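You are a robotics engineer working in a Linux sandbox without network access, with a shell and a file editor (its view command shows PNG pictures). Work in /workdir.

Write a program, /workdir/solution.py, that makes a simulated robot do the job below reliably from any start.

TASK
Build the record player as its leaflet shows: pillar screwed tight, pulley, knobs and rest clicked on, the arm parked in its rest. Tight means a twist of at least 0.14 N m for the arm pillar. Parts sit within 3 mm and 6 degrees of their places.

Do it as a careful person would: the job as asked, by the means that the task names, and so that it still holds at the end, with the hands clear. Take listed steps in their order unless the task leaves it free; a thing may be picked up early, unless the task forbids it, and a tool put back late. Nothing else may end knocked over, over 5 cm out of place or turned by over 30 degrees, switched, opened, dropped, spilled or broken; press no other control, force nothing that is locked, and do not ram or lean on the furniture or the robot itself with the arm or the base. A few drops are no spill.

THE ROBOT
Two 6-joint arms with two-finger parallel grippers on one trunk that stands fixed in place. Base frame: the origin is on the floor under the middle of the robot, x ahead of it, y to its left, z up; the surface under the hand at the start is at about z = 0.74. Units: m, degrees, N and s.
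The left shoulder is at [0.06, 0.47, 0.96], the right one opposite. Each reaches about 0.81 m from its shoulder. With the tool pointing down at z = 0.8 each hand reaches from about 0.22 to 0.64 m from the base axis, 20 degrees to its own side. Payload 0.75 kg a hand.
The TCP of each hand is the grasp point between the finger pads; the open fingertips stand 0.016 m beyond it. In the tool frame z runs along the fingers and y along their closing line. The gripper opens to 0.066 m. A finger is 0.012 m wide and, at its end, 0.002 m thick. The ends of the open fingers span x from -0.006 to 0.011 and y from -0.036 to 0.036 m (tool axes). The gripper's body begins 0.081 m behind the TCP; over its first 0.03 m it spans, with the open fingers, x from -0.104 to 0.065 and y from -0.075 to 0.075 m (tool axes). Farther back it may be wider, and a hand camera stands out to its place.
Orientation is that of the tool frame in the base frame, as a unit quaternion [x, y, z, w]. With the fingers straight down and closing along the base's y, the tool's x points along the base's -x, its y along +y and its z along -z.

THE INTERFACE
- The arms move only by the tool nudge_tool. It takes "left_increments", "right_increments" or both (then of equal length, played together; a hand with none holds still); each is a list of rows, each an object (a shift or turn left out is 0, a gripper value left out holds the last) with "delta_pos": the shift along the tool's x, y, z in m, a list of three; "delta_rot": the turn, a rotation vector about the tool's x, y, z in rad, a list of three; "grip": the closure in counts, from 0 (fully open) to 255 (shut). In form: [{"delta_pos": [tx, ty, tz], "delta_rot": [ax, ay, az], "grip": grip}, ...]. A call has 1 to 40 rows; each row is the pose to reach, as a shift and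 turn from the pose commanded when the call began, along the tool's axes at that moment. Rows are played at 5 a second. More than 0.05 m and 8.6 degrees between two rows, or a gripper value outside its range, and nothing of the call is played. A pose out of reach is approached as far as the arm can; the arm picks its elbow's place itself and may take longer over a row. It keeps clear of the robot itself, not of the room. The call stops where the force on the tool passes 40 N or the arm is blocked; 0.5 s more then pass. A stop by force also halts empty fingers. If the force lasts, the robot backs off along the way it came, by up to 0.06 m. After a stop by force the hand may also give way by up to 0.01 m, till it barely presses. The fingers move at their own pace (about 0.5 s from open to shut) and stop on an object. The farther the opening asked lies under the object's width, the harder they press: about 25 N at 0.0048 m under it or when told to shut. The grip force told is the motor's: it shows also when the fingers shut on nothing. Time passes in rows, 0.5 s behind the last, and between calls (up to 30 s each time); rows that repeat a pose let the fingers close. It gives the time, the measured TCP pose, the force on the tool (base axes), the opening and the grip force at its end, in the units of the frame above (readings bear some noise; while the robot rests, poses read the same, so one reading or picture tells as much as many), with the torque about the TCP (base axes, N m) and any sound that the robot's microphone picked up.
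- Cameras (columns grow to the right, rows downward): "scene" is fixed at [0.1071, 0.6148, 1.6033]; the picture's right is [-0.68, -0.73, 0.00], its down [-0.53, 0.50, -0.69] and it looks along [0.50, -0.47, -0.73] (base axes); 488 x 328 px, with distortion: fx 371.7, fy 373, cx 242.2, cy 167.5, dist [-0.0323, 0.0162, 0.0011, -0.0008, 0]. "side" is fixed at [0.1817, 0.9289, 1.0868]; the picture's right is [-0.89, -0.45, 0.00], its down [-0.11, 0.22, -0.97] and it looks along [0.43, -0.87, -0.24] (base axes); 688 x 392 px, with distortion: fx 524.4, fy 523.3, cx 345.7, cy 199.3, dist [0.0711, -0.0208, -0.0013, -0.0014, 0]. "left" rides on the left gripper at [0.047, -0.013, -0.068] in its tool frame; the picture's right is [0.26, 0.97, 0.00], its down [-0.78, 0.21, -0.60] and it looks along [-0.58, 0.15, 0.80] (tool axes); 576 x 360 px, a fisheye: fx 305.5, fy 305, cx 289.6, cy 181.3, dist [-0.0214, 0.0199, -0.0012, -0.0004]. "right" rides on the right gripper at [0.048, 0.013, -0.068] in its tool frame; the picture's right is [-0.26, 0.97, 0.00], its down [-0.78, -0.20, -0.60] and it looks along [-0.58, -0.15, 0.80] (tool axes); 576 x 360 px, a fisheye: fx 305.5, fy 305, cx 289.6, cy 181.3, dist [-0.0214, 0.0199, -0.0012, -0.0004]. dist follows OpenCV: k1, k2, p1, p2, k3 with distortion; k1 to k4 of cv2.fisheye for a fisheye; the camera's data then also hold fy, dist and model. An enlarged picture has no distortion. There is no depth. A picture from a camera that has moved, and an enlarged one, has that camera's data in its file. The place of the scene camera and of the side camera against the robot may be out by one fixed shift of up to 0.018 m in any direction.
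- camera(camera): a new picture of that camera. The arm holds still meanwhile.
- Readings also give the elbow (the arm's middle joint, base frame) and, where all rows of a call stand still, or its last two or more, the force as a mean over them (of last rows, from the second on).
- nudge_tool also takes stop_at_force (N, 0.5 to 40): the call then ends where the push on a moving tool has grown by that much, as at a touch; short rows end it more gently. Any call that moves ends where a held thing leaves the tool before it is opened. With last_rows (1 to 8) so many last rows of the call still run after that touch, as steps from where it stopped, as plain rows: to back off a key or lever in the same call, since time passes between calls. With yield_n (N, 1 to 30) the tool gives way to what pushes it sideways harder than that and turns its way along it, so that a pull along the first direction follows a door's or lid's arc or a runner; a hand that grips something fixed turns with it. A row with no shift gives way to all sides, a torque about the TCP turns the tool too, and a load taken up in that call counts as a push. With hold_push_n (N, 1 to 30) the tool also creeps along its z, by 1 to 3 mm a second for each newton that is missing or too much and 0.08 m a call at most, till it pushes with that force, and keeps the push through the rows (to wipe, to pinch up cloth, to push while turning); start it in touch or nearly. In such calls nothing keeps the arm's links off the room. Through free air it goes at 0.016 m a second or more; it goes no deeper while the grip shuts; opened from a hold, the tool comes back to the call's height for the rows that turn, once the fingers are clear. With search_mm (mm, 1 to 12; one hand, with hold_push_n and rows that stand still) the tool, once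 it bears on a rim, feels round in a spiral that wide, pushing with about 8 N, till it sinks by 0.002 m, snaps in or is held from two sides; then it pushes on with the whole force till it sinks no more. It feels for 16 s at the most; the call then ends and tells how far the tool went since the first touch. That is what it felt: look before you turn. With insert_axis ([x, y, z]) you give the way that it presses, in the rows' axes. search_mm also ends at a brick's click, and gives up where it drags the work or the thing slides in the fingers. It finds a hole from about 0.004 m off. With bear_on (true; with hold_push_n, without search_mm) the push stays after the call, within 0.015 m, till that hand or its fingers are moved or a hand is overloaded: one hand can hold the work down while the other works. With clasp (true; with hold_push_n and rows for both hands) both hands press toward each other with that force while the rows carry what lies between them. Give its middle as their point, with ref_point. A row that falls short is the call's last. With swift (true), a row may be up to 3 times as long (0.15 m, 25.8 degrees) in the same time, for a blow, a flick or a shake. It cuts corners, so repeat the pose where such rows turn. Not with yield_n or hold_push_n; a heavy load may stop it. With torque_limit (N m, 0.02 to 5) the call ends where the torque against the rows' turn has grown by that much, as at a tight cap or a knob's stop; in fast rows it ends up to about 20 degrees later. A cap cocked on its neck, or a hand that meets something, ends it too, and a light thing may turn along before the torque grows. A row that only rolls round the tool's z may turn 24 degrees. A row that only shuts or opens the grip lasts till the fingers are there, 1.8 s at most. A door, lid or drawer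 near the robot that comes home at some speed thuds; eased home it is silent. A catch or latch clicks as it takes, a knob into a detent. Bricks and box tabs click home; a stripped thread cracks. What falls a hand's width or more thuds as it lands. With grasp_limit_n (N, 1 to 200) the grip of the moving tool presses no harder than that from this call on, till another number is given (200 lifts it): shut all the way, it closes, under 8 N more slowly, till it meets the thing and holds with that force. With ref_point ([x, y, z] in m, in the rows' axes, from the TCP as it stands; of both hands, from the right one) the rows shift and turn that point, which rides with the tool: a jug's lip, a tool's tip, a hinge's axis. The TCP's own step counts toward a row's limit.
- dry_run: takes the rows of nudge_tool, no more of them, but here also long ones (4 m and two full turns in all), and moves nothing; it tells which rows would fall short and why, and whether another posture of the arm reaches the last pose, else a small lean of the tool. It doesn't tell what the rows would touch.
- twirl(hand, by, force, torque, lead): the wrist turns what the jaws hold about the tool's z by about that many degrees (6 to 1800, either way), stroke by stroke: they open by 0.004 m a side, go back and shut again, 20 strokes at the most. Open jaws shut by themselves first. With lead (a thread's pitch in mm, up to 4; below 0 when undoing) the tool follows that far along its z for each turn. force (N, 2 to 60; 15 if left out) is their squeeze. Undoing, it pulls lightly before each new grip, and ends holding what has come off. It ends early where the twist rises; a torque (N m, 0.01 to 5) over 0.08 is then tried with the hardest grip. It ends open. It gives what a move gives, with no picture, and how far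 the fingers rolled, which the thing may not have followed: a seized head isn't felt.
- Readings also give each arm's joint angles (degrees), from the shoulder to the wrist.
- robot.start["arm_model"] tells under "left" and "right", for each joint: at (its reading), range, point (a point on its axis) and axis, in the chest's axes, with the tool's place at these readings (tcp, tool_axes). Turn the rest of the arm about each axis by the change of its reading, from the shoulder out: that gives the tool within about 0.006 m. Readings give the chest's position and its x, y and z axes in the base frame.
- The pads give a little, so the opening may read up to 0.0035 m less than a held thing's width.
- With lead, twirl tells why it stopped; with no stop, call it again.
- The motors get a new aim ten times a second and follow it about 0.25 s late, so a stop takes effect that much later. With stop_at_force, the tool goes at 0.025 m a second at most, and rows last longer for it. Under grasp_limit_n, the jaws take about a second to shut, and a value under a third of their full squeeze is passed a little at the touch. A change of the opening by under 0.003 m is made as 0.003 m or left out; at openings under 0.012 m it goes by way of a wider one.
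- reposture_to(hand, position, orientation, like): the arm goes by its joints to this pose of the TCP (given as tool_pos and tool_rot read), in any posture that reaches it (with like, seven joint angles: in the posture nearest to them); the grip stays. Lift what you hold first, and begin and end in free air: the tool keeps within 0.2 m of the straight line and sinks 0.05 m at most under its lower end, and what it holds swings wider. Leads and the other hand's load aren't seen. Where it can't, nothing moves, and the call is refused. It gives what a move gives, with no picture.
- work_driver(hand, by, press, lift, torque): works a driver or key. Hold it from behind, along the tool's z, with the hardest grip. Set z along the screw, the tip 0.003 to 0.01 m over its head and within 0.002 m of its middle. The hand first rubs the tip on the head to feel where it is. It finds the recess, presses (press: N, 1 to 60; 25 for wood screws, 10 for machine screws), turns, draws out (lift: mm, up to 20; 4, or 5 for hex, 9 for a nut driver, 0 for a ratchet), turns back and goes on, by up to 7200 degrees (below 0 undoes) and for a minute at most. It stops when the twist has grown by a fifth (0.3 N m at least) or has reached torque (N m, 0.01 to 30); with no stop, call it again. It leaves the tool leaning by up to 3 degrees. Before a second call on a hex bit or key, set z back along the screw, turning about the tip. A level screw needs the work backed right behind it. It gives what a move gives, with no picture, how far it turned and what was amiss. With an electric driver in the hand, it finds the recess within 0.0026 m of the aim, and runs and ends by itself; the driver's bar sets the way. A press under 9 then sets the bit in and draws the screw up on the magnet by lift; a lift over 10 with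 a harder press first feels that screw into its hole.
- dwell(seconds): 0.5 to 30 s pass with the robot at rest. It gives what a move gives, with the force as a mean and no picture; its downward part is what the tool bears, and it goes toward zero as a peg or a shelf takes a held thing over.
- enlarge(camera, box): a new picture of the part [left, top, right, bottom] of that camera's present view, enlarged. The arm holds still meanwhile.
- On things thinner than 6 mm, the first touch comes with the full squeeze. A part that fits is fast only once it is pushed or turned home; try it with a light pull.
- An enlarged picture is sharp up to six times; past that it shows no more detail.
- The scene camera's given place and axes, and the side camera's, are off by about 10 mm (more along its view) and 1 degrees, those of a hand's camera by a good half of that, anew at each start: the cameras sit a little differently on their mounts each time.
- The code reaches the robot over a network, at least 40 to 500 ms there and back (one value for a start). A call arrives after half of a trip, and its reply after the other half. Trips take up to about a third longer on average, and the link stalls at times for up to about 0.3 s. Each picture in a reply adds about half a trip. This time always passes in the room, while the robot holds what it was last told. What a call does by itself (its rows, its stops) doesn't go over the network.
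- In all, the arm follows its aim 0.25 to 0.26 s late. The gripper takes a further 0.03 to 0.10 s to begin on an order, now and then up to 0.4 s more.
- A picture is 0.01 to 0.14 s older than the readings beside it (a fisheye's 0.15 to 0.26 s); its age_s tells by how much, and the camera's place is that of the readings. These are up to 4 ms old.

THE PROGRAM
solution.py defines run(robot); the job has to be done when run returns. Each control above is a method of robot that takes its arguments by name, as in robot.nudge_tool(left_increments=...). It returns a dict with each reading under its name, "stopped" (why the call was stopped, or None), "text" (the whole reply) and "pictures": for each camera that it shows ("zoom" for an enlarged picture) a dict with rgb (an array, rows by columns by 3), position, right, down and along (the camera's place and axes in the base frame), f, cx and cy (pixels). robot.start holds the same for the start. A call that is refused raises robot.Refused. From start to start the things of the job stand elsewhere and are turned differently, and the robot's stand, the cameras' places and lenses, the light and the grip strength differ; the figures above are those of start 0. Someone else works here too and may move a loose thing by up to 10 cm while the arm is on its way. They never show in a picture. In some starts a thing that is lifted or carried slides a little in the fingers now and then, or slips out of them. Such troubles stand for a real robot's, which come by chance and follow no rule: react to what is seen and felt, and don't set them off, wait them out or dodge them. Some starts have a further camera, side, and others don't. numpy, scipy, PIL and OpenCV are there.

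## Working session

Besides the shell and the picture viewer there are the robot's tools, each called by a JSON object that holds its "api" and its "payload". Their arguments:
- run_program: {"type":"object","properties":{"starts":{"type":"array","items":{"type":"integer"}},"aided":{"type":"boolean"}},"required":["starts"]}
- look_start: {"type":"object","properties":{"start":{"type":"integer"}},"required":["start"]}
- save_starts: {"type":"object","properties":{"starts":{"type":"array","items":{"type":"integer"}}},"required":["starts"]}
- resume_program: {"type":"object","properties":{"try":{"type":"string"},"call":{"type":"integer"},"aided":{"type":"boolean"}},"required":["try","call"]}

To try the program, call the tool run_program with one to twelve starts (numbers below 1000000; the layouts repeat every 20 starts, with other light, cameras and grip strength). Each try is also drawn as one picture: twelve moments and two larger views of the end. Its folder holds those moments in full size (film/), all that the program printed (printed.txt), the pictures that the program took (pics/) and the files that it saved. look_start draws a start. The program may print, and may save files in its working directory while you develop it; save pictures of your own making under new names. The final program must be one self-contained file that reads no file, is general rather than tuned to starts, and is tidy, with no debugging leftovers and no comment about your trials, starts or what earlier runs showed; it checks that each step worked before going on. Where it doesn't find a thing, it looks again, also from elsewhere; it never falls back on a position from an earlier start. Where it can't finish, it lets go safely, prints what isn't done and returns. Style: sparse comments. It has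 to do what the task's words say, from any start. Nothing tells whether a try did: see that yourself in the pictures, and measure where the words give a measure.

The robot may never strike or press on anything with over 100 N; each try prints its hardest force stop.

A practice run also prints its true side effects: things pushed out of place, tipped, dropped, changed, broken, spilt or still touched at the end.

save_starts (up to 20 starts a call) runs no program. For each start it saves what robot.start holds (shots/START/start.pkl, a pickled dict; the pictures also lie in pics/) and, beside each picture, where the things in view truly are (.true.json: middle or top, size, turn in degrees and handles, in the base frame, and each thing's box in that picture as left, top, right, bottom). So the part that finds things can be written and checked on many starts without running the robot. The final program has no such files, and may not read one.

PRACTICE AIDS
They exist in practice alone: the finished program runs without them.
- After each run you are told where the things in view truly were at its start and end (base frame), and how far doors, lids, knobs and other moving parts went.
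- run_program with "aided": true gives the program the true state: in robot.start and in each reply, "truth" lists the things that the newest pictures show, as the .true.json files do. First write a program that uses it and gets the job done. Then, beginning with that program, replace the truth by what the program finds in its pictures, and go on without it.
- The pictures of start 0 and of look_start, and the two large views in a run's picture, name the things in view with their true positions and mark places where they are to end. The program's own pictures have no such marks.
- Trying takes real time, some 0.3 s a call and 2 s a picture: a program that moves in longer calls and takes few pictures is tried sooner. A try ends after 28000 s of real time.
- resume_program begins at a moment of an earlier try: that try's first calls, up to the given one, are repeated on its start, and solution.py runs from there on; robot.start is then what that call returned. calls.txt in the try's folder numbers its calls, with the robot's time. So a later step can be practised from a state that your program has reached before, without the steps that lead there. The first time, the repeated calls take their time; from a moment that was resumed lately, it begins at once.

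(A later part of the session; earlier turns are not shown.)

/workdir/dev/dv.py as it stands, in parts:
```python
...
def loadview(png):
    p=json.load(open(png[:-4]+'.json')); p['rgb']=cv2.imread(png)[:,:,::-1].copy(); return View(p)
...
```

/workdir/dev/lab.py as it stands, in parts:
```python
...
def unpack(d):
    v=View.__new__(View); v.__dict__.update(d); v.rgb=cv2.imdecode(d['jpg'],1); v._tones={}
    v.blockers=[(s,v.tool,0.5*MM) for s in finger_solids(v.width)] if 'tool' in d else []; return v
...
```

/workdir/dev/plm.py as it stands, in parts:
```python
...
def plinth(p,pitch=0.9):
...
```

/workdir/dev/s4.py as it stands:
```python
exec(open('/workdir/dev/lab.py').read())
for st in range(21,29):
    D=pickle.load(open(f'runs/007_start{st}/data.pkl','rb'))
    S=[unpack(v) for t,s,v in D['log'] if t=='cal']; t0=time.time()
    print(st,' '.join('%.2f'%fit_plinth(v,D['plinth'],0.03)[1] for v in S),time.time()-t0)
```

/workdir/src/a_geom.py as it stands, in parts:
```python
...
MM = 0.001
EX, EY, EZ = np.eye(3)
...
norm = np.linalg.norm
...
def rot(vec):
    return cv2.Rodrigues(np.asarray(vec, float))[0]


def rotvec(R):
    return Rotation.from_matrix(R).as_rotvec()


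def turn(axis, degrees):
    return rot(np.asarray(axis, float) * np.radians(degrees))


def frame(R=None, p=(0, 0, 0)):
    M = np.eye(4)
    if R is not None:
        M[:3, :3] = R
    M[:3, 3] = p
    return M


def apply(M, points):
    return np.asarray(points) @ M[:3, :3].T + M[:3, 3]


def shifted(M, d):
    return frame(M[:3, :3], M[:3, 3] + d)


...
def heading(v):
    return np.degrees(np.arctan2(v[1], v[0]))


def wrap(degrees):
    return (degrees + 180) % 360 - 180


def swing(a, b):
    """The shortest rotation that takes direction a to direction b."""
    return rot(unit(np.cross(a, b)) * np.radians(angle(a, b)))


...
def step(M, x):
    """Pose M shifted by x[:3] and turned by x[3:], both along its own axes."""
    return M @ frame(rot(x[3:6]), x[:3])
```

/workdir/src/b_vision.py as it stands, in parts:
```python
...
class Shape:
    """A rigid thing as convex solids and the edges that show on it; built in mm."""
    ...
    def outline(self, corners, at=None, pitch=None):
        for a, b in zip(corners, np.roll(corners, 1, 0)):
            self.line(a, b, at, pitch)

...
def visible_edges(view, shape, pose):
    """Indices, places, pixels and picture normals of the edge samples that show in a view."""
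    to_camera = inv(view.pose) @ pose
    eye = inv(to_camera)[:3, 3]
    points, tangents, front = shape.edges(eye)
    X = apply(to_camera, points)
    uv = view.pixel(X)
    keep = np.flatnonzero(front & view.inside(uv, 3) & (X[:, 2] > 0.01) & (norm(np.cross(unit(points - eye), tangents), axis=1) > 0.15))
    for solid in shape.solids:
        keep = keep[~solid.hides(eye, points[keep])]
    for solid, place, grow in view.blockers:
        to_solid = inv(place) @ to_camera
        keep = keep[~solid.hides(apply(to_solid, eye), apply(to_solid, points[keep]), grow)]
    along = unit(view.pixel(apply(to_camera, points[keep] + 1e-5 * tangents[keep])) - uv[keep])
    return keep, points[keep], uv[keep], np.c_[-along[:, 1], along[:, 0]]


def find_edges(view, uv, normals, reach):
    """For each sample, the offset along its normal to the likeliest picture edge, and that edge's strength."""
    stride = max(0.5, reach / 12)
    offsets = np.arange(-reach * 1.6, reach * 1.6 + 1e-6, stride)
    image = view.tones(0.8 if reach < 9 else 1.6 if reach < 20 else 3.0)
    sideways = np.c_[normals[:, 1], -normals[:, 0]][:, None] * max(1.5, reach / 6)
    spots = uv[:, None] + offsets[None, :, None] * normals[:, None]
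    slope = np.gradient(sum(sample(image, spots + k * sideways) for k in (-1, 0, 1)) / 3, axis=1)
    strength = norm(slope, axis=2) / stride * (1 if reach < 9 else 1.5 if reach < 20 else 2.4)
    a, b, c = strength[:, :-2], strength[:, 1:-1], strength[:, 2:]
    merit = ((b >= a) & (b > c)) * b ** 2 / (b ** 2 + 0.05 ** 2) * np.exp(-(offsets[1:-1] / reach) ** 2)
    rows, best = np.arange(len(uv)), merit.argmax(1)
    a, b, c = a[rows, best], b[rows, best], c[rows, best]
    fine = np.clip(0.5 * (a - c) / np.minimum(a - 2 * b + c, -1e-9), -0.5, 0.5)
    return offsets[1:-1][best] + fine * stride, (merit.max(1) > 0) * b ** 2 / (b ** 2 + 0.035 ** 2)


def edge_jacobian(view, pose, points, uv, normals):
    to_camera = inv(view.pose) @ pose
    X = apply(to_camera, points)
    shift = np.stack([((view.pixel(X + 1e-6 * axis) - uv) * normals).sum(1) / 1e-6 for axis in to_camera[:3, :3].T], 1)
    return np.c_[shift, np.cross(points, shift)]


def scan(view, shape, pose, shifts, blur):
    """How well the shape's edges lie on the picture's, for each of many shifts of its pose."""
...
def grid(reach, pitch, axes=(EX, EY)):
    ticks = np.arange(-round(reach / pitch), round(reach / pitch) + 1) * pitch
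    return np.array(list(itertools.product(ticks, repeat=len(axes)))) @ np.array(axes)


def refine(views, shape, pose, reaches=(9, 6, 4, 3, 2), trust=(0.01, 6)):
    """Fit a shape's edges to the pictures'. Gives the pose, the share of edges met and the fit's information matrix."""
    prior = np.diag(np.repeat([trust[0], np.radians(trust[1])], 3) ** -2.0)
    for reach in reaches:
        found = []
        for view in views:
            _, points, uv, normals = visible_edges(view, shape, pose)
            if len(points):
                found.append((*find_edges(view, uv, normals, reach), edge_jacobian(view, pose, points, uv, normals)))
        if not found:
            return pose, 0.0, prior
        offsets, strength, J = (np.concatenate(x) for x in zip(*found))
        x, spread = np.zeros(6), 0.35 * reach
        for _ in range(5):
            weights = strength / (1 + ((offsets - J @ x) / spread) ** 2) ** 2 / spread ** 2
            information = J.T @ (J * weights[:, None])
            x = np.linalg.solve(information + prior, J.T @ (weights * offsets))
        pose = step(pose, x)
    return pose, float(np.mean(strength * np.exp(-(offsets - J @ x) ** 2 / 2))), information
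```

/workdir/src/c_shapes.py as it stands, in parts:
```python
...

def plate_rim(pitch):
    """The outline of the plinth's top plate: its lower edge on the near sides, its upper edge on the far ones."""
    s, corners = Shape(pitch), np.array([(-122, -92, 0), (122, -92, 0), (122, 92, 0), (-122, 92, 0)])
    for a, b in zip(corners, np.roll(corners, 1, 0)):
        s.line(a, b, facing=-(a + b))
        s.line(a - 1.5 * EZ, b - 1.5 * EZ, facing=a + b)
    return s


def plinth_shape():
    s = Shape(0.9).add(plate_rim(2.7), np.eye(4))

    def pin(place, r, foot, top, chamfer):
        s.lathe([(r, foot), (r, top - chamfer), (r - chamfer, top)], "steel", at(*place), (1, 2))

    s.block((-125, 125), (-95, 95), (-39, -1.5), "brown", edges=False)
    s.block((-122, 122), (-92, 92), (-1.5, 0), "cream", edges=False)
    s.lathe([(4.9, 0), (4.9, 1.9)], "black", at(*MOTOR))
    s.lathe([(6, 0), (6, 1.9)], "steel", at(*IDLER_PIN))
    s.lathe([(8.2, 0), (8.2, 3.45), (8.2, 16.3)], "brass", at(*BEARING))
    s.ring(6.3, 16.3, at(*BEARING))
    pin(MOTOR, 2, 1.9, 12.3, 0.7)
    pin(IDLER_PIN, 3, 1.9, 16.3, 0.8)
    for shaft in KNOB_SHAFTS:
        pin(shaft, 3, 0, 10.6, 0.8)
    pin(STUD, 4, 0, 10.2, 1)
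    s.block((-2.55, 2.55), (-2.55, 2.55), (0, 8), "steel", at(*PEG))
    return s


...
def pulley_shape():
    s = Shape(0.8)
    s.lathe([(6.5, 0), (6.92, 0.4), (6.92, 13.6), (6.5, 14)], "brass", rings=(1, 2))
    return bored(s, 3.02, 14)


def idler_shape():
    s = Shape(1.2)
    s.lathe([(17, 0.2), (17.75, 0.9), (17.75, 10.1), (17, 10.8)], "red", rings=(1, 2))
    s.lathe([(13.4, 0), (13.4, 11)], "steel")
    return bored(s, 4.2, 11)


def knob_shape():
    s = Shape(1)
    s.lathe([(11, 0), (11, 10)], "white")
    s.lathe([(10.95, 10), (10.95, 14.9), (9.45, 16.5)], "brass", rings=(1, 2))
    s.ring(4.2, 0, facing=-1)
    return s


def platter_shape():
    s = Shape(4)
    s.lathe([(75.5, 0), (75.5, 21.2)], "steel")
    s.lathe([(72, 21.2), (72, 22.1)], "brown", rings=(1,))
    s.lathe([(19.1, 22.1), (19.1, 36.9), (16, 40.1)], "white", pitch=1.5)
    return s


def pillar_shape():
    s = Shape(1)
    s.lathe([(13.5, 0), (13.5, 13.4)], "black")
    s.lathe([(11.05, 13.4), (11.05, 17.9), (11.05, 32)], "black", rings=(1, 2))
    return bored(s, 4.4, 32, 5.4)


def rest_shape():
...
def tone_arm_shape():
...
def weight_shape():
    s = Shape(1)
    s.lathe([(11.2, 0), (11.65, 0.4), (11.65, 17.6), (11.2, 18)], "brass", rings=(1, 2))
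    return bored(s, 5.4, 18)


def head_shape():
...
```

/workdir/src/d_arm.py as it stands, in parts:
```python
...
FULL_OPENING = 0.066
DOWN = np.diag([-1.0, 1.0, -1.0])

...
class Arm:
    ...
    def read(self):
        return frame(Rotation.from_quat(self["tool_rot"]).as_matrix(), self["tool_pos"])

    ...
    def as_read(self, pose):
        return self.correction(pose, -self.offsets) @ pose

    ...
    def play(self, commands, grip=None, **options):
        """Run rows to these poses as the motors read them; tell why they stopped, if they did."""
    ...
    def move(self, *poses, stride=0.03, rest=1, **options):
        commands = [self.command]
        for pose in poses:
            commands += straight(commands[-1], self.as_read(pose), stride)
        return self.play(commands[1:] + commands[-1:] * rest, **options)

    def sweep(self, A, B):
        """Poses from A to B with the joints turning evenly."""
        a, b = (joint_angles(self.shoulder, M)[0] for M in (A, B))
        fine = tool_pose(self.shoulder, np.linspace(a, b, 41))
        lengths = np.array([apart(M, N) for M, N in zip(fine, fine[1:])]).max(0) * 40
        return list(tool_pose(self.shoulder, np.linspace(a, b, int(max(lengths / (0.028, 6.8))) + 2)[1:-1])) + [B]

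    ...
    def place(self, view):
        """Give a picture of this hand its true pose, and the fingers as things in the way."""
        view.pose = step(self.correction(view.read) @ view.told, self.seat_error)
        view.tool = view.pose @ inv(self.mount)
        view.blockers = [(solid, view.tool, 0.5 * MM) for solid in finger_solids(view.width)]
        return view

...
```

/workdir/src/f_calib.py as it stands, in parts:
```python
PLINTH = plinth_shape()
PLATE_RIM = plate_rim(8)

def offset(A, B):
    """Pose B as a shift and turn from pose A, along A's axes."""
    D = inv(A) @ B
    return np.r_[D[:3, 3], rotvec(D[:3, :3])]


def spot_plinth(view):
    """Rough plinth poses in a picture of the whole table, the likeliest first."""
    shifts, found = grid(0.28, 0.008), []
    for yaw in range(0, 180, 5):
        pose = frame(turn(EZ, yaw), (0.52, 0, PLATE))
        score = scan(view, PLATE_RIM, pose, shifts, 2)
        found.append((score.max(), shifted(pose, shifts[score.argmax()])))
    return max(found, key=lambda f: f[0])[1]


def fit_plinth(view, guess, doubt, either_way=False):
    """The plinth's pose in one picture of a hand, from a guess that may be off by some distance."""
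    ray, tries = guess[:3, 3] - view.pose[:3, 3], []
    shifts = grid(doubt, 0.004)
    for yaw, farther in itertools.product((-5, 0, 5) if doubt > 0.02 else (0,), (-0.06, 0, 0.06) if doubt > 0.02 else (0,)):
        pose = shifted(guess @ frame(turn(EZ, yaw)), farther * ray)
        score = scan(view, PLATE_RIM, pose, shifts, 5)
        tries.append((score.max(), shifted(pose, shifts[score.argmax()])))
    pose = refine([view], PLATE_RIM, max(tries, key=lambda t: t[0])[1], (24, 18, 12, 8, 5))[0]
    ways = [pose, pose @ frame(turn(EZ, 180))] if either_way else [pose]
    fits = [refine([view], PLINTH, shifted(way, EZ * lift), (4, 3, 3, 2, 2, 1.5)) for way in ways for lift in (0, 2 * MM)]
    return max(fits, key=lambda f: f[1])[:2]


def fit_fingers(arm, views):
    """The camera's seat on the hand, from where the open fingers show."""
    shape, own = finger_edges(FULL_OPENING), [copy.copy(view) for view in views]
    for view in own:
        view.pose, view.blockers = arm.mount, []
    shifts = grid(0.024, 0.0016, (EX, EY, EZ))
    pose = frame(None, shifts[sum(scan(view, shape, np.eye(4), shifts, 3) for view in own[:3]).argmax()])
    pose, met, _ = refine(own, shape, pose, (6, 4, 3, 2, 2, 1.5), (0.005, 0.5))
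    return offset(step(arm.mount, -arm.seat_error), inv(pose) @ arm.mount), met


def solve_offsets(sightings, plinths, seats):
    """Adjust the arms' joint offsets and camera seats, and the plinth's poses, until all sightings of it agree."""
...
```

View /workdir/pics/m.png

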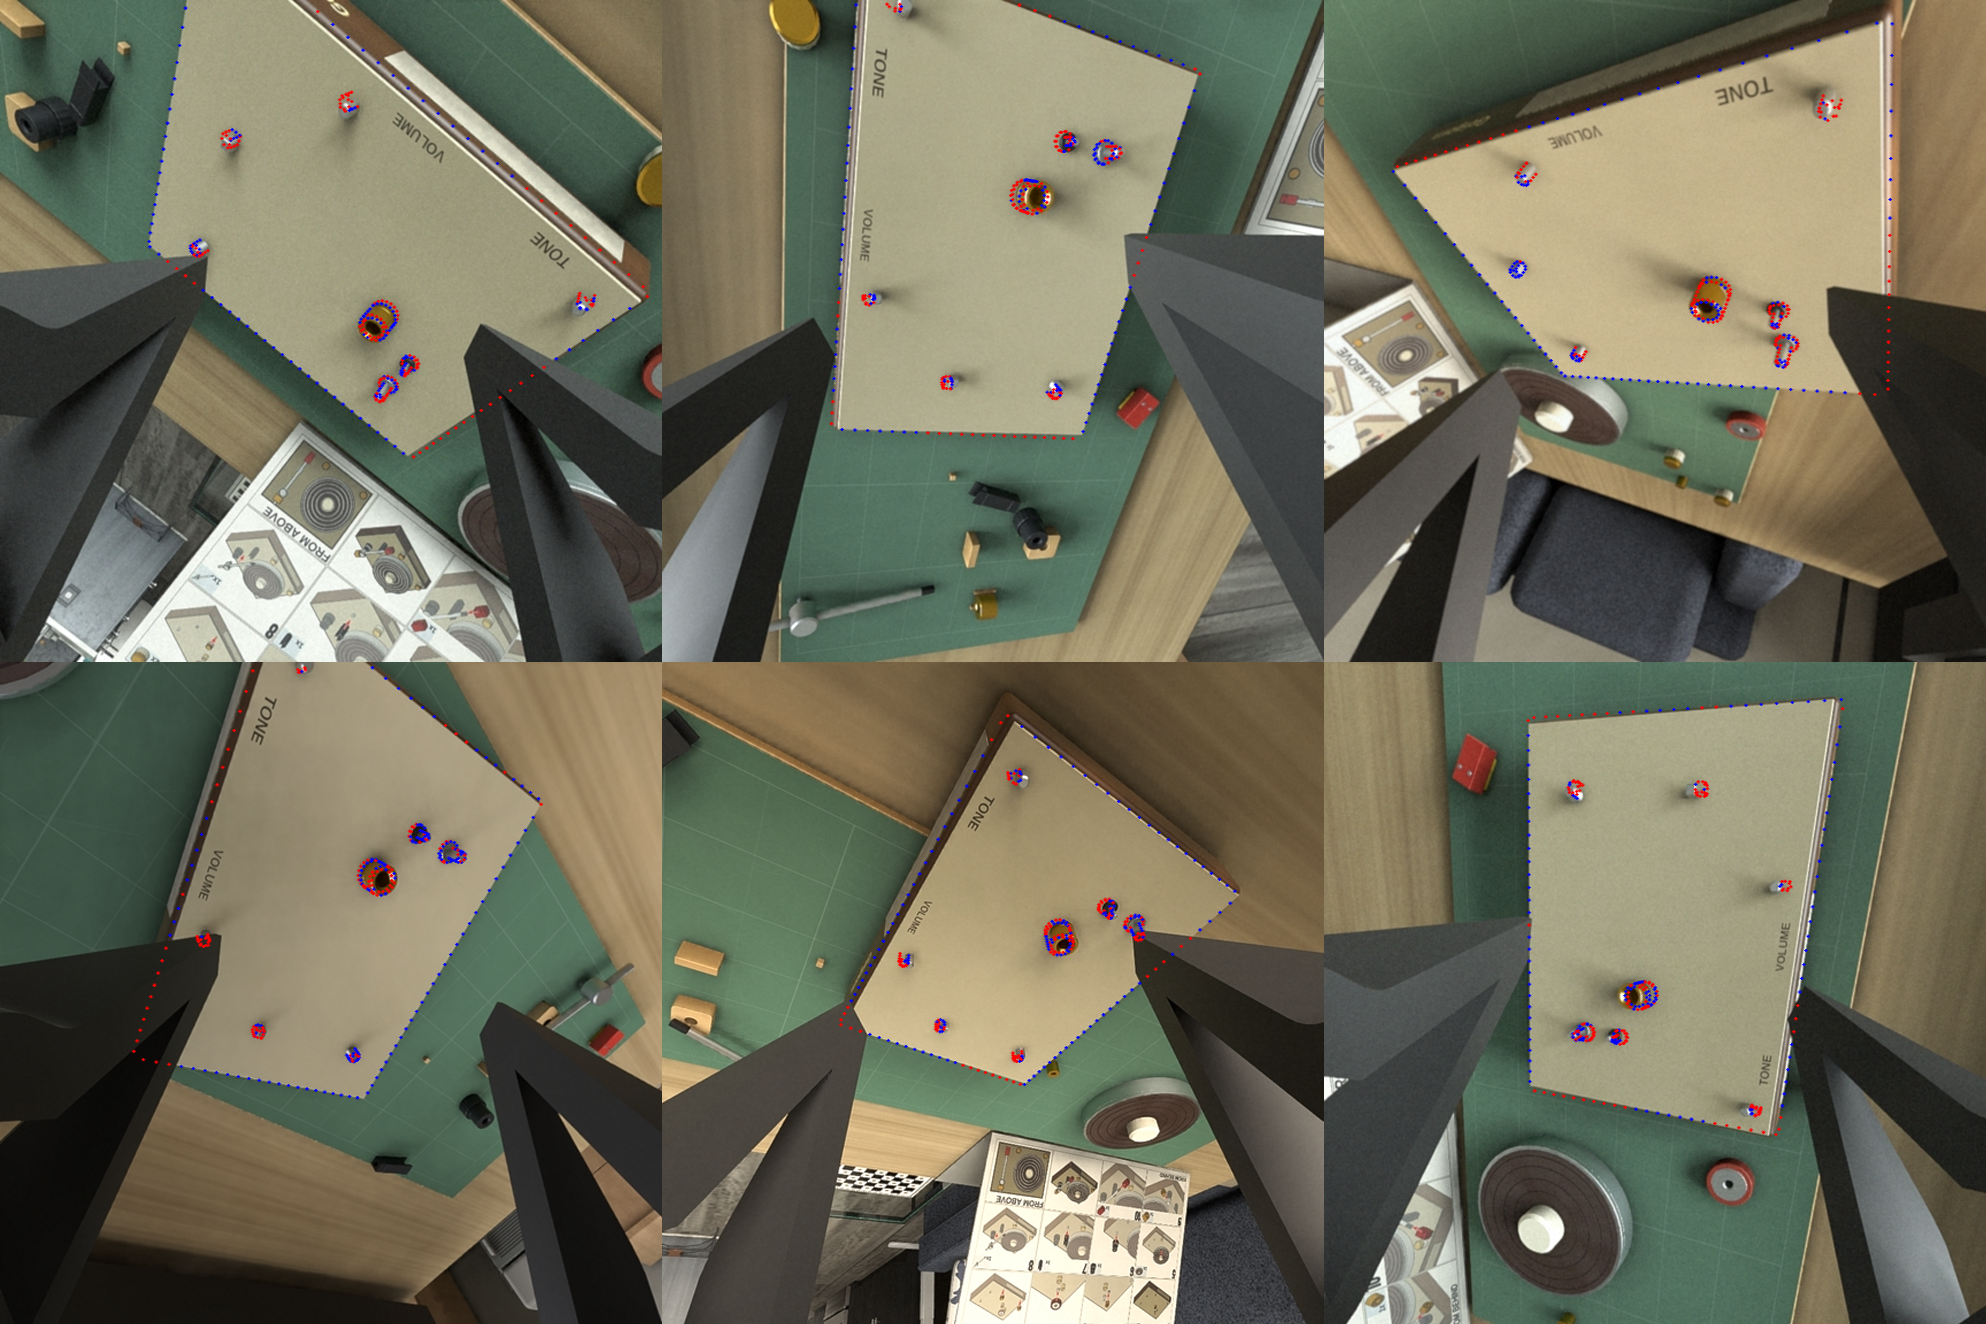

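```bash
cd /workdir; python3 - <<'EOF'
s=open('src/b_vision.py').read()
s=s.replace("to_solid = inv(place) @ to_camera","to_solid = inv(place) @ pose")
s=s.replace('''def find_edges(view, uv, normals, reach):
    """For each sample, the offset along its normal to the likeliest picture edge, and that edge's strength."""''','''def find_edges(view, uv, normals, reach, first=False):
    """For each sample, the offset along its normal to the likeliest (or first) picture edge, and that edge's strength."""''')
s=s.replace('''    merit = ((b >= a) & (b > c)) * b ** 2 / (b ** 2 + 0.05 ** 2) * np.exp(-(offsets[1:-1] / reach) ** 2)
''','''    merit = ((b >= a) & (b > c)) * b ** 2 / (b ** 2 + 0.05 ** 2)
    merit *= np.exp(-5 * (np.cumsum(merit ** 2, axis=1) - merit ** 2) if first else -(offsets[1:-1] / reach) ** 2)
''')
s=s.replace("trust=(0.01, 6)):","trust=(0.01, 6), first=False):").replace("find_edges(view, uv, normals, reach), edge","find_edges(view, uv, normals, reach, first), edge")
open('src/b_vision.py','w').write(s)
s=open('src/c_shapes.py').read()
a=s.index('def plate_rim'); b=s.index('def plinth_shape')
s=s[:a]+'''def plate_rim(pitch):
    s = Shape(pitch)
    s.outline([(-122, -92, 0), (122, -92, 0), (122, 92, 0), (-122, 92, 0)][::-1])
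    return s


'''+s[b:]
open('src/c_shapes.py','w').write(s)
s=open('src/f_calib.py').read()
s=s.replace('''(24, 18, 12, 8, 5))[0]
''','''(24, 18, 12))[0]
    pose = refine([view], PLATE_RIM, pose, (8.5, 8, 6, 4), first=True)[0]
''').replace('''refine([view], PLINTH, shifted(way, EZ * lift), (4, 3, 3, 2, 2, 1.5)) for way in ways for lift in (0, 2 * MM)]''','''refine([view], PLINTH, way, (3, 3, 2, 2, 1.5)) for way in ways]''')
open('src/f_calib.py','w').write(s)
EOF
python3 dev/s4.py
```

```text
21 0.76 0.79 0.76 0.79 0.82 0.76 0.77 0.76 0.78 0.80 0.78 0.77 1.3389215469360352
22 0.78 0.80 0.77 0.79 0.80 0.78 0.69 0.68 0.69 0.71 0.66 0.68 1.1242282390594482
23 0.71 0.75 0.70 0.70 0.76 0.69 0.72 0.73 0.79 0.77 0.70 0.70 1.091010332107544
24 0.74 0.73 0.72 0.77 0.77 0.73 0.77 0.71 0.77 0.78 0.72 0.77 1.203594446182251
25 0.63 0.71 0.77 0.67 0.74 0.75 0.66 0.69 0.65 0.69 0.68 0.64 1.1681253910064697
26 0.82 0.84 0.83 0.77 0.83 0.81 0.77 0.74 0.77 0.74 0.77 0.77 1.1647922992706299
27 0.83 0.81 0.77 0.83 0.82 0.78 0.78 0.75 0.78 0.79 0.82 0.77 1.1061391830444336
28 0.81 0.79 0.83 0.79 0.78 0.82 0.85 0.83 0.83 0.81 0.82 0.81 1.1232359409332275
```

```bash
cd /workdir; cat > dev/s5.py <<'EOF'
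exec(open('/workdir/dev/lab.py').read())
np.set_printoptions(precision=2)
class FR:
    def __init__(s,st): s.start={'pictures':{}}
def fake(st,D):
    A={}
    for side in('left','right'):
        a=Arm.__new__(Arm); a.side=side; a.sign=1 if side=='left' else -1; a.shoulder=np.array([0.06,0.47*a.sign,0.96])
        a.offsets,a.seat_error=[x.copy() for x in D['cal'][side][:2]]; a.lens=loadview(f'/workdir/runs/007_start{st}/pics/000_{side}.png')
        a.seats=[inv(v['read'])@v['told'] for t,s,v in D['log'] if s==side]; A[side]=a
    return A
if __name__=='__main__':
  for st in range(21,29):
    D=pickle.load(open(f'runs/007_start{st}/data.pkl','rb')); A=fake(st,D); S=[]; seats={}
    for side,a in A.items():
        V=[unpack(v) for t,s,v in D['log'] if t=='cal' and s==side]
        seats[a],met=fit_fingers(a,V)
        for v in V:
            M,m=fit_plinth(v,D['plinth'],0.03); S.append((a,v,inv(v.pose)@M,0))
    P=solve_offsets(S,[D['plinth']],seats)[0]
    E=np.array([offset(P,a.place(v).pose@seen)*1000 for a,v,seen,k in S])
    t=D['truth']['player plinth'][0]
    print(st,'rms',np.sqrt((E**2).mean(0)),'max',np.abs(E).max(0),'abs',(P[:3,3]-[*t['centre'][:2],0.792])*1000,np.degrees(P[:2,2]),'%.1f'%wrap(heading(P[:,0])-t['yaw']))
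    for a in A.values(): print('    ',a.offsets,(a.seat_error-seats[a])*1000)
EOF
python3 dev/s5.py
```

```text
21 rms [0.24 0.25 0.47 2.86 1.63 1.09] max [0.36 0.48 1.1  6.75 3.53 2.47] abs [2.53 1.57 5.09] [-0.32 -0.07] 0.7
     [ 2.09 -0.59 -0.28 -4.33  2.55  4.02] [-0.2   0.03  0.15 -5.97  0.66  2.15]
     [-1.1  -0.65  0.21  3.34 -0.48 -1.54] [-0.26 -0.3   0.03 -6.15 -4.83 -2.68]
22 rms [0.31 0.26 0.45 2.34 2.83 0.68] max [0.63 0.45 0.9  3.96 8.81 1.24] abs [-0.11 -3.45 -2.52] [ 0.55 -0.17] -0.5
     [-0.28  0.58 -0.6  -0.2  -0.15 -3.19] [-0.43  0.43  0.28 -2.03  0.63  1.56]
     [ 0.5   0.28  0.22 -2.13 -0.19  1.97] [-0.32  0.22  0.09 -0.54 -0.27  1.36]
23 rms [0.29 0.34 0.34 3.08 2.3  1.1 ] max [0.59 0.61 0.77 7.63 6.34 2.74] abs [-1.12 -6.66 -1.08] [0.61 0.22] -0.5
     [-0.98  0.35 -0.36  0.56 -1.52  0.58] [-0.11 -0.34 -0.6  -5.25 -1.68 -0.82]
     [ 0.5   0.57 -0.29 -2.96  1.25 -1.74] [-0.31 -0.32 -0.01 -2.31 -1.19  0.04]
24 rms [0.18 0.36 0.48 3.64 1.96 1.73] max [0.33 0.98 0.8  8.01 3.64 2.47] abs [-0.39 -4.55  1.02] [-0.02 -0.15] 0.3
     [ 0.55 -0.12 -0.23 -2.5   0.12 -0.44] [-0.49  0.16 -0.11 -0.17 -1.29  0.58]
     [ 1.41  0.11  0.2  -4.98  0.08 -0.45] [ 0.06 -0.55 -0.3  -3.01 -2.16 -2.26]
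25 rms [0.39 0.21 0.46 3.52 2.16 1.13] max [0.69 0.4  1.04 8.12 4.07 2.77] abs [ 4.23 -1.7   0.61] [-0.06  0.01] 0.3
     [-0.46  0.27 -0.27  0.68 -1.34 -5.42] [ -0.31  -0.11  -0.34 -10.45   1.24   1.29]
     [ 0.34 -0.09  0.22 -1.22 -1.04 -2.74] [-0.07 -0.11  0.01 -8.39 -0.58 -0.65]
26 rms [0.15 0.16 0.24 1.2  1.03 0.47] max [0.33 0.29 0.42 2.97 2.68 1.07] abs [-3.78  8.76 -1.66] [-1.33 -0.2 ] 1.9
     [ 0.97  0.08  0.28  1.45  2.9  -1.19] [-0.44  0.05 -0.24 -5.08  0.57  1.91]
     [ 1.56  0.31 -0.26 -0.45 -3.61  2.51] [-0.13  0.11  0.15 -3.66  0.17  1.16]
27 rms [0.22 0.25 0.28 1.36 1.94 0.49] max [0.49 0.8  0.7  2.82 4.8  1.33] abs [-2.5   7.73 -1.31] [ 0.58 -0.03] 0.6
     [-0.31  0.73 -0.36  2.9   2.39 -2.63] [ 0.05  0.47  0.44 -5.88  1.8   0.8 ]
     [-0.53  0.05 -0.11  3.93 -0.63  3.61] [ 0.31  0.2  -0.05 -4.06 -1.39 -1.68]
28 rms [0.1  0.14 0.21 1.4  0.96 0.46] max [0.23 0.37 0.34 3.24 1.64 1.17] abs [-1.4  -3.15  1.54] [-1.62  0.08] -0.6
     [ 0.13 -0.54  0.24 -1.45 -0.89  0.17] [-0.18 -0.21  0.08 -5.13  1.54  1.83]
     [-1.25 -0.31 -0.03  1.77  1.87 -0.  ] [ 0.08 -0.38  0.05 -7.25 -1.73 -1.5 ]
```

```bash
cd /workdir; python3 - <<'EOF'
s=open('src/f_calib.py').read()
a=s.index('def offset(A, B)'); b=s.index('def spot_plinth')
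off=s[a:b]; s=s[:a]+s[b:]
open('src/f_calib.py','w').write(s)
open('src/a_geom.py','a').write('\n\n'+off.rstrip()+'\n')
s=open('src/b_vision.py').read()
a=s.index('def refine(')
s=s[:a]+'''def refine(views, shape, pose, reaches=(9, 6, 4, 3, 2), doubt=(0.05, 20), first=False, anchor=None):
    """Fit a shape's edges to the pictures', straying from the anchor by about doubt (m, degrees). Gives the pose and the share of edges met."""
    prior = np.diag(np.r_[np.broadcast_to(doubt[0], 3), np.radians(np.broadcast_to(doubt[1], 3))] ** -2.0)
    anchor = pose if anchor is None else anchor
    for reach in reaches:
        found = []
        for view in views:
            _, points, uv, normals = visible_edges(view, shape, pose)
            if len(points):
                grain = 0.1 * MM * view.focal[0] / norm(apply(pose, points) - view.pose[:3, 3], axis=1)
                worth = min(1, 40 / len(points)) / (grain ** 2 + (0.25 * reach) ** 2)
                found.append((*find_edges(view, uv, normals, reach, first), worth, edge_jacobian(view, pose, points, uv, normals)))
        if not found:
            return pose, 0.0
        offsets, strength, worth, J = (np.concatenate(x) for x in zip(*found))
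        x, pull = np.zeros(6), prior @ offset(pose, anchor)
        for _ in range(5):
            weights = strength * worth / (1 + ((offsets - J @ x) / (0.35 * reach)) ** 2) ** 2
            x = np.linalg.solve(J.T @ (J * weights[:, None]) + prior, J.T @ (weights * offsets) + pull)
        pose = step(pose, x)
    return pose, float(np.mean(strength * np.exp(-((offsets - J @ x) / max(1, reach / 2)) ** 2 / 2)))


def search(view, shape, pose, doubt):
    """The pose shifted across the line of sight to where the shape shows best."""
    ray = pose[:3, 3] - view.pose[:3, 3]
    across = swing(view.pose[:3, 2], ray) @ view.pose[:3, :2]
    pixel = norm(ray) / view.focal[0]
    blur = 3 if doubt / pixel < 70 else 6
    shifts = grid(doubt, blur * pixel, across.T)
    score = scan(view, shape, pose, shifts, blur) * (1 - 0.15 * (norm(shifts, axis=1) / doubt) ** 2)
    return shifted(pose, shifts[score.argmax()])
'''
open('src/b_vision.py','w').write(s)
s=open('src/f_calib.py').read()
s=s.replace("pose, met, _ = refine(own, shape, pose, (6, 4, 3, 2, 2, 1.5), (0.005, 0.5))","pose, met = refine(own, shape, pose, (6, 4, 3, 2, 2, 1.5), (0.01, 0.8))").replace("return max(fits, key=lambda f: f[1])[:2]","return max(fits, key=lambda f: f[1])")
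open('src/f_calib.py','w').write(s)
s=open('src/d_arm.py').read()
s=s.replace('''    def sweep(self, A, B):''','''    def settle(self, pose, point=TIP, within=0.7 * MM, tries=6, **options):
        """Move to a pose and work off the sag and friction until a point of the tool is in place."""
        stopped, goal = self.move(pose, stride=0.008, **options), self.as_read(pose)
        for _ in range(tries):
            read = self.read()
            miss, turned = apply(goal, point) - apply(read, point), rotvec(goal[:3, :3] @ read[:3, :3].T)
            if stopped or norm(miss) < within and norm(turned) < 0.02:
                break
            R = rot(0.6 * turned) @ self.command[:3, :3]
            stopped = self.play([frame(R, apply(self.command, point) + 0.9 * miss - R @ point)], **options)
        self.command = self.read()
        return stopped

    def grip(self, opening, **options):
        self.play([self.command], opening, **options)
        return float(self["width"])

    def sweep(self, A, B):''').replace('''DOWN = np''','''TIP = np.array([3.6, 0, 16]) * MM
DOWN = np''')
open('src/d_arm.py','w').write(s)
EOF
cat > src/g_parts.py <<'EOF'
def pinches(point, closing, width, bite=4):
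    """Grasps (tool pose in the part's frame, width) on a point, from all round a closing line; in mm."""
    grasps = []
    for side, degrees in itertools.product((1, -1), np.arange(0, 360, 7.5)):
        z = turn(closing, degrees) @ (EY if closing[2] else -EZ)
        R = np.c_[np.cross(side * closing, z), side * closing, z]
        grasps.append((frame(R, (np.array(point) + bite * z) * MM - R @ TIP), width * MM))
    return grasps


def spins(count):
    return np.array([frame(turn(EZ, 360 * i / count)) for i in range(count)])


class Part:
    """A kind of part: its shape, the ways to hold it and how it goes onto the plinth."""

    def __init__(self, name, shape, grasps, folds, seats, depth, way=-EZ):
        self.name, self.shape, self.spins = name, shape, spins(folds)
        self.grasps, self.widths = (np.array(x) for x in zip(*grasps))
        self.seats = [frame(seat[:3, :3], seat[:3, 3] * MM) for seat in seats]
        self.depth, self.way = depth * MM, way
        self.cloud = shape.corners
        self.middle = (self.cloud.min(0) + self.cloud.max(0)) / 2
        self.radius = norm(self.cloud - self.middle, axis=1).max()


PULLEY = Part("pulley", pulley_shape(), pinches((0, 0, 8), EX, 13.8), 24, [at(*MOTOR, 2)], 10.3)
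IDLER = Part("idler wheel", idler_shape(), pinches((0, 0, 6.5), EX, 35.5, 3), 24, [at(*IDLER_PIN, 2)], 14.3)
KNOB = Part("knob", knob_shape(), pinches((0, 0, 9), EX, 22), 24, [at(*shaft, 0) for shaft in KNOB_SHAFTS], 10.6)
PLATTER = Part("platter", platter_shape(), pinches((0, 0, 30), EX, 38.2), 24, [at(*BEARING, 3)], 16)
PILLAR = Part("pillar", pillar_shape(), pinches((0, 0, 24), EX, 22.1), 24, [at(*STUD, 0)], 10.2)
REST = Part("arm rest", rest_shape(), pinches((0, 0, 26), EX, 13.5) + pinches((0, 0, 26), EY, 13.5), 2, [at(*PEG, 0)], 8)
TONE_ARM = Part("tone arm", tone_arm_shape(), pinches((0, 0, 10), EX, 22), 1, [at(*STUD, 32)], 12.2)
WEIGHT = Part("balance weight", weight_shape(), pinches((0, 0, 9), EX, 23.3), 24, [shifted(ALONG_Y, (STUD[0], STUD[1] + 11, 41.2))], 28.6, -EY)
HEAD = Part("pickup head", head_shape(), pinches((0, -16, 0), EX, 17.8), 1, [at(STUD[0], STUD[1] - 106.4, 41.2)], 13, EY)
PARTS = [PULLEY, IDLER, KNOB, PLATTER, PILLAR, REST, TONE_ARM, WEIGHT, HEAD]
EOF
python3 dev/s5.py | grep rms
```

```text
21 rms [0.24 0.24 0.47 2.78 1.6  1.09] max [0.35 0.48 1.11 6.53 3.43 2.4 ] abs [2.53 1.6  5.1 ] [-0.32 -0.08] 0.7
22 rms [0.31 0.26 0.44 2.34 2.85 0.67] max [0.63 0.44 0.9  4.03 8.86 1.23] abs [-0.05 -3.46 -2.52] [ 0.55 -0.17] -0.5
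23 rms [0.29 0.34 0.33 3.02 2.23 1.1 ] max [0.59 0.61 0.78 7.32 6.   2.75] abs [-1.09 -6.64 -1.07] [0.61 0.21] -0.5
24 rms [0.19 0.36 0.49 3.61 1.92 1.73] max [0.34 0.97 0.81 7.93 3.55 2.44] abs [-0.38 -4.56  0.99] [-0.02 -0.15] 0.3
25 rms [0.4  0.21 0.46 3.54 2.17 1.11] max [0.69 0.38 1.03 8.02 4.38 2.88] abs [ 4.24 -1.73  0.61] [-0.07  0.01] 0.2
26 rms [0.15 0.16 0.24 1.19 1.04 0.46] max [0.33 0.29 0.42 2.94 2.71 1.05] abs [-3.77  8.78 -1.69] [-1.33 -0.2 ] 1.9
27 rms [0.22 0.25 0.27 1.33 1.85 0.52] max [0.47 0.8  0.69 2.72 4.57 1.39] abs [-2.5   7.59 -1.12] [ 0.57 -0.  ] 0.6
28 rms [0.1  0.14 0.21 1.36 0.96 0.47] max [0.23 0.37 0.34 3.1  1.56 1.19] abs [-1.41 -3.14  1.47] [-1.63  0.07] -0.6
```

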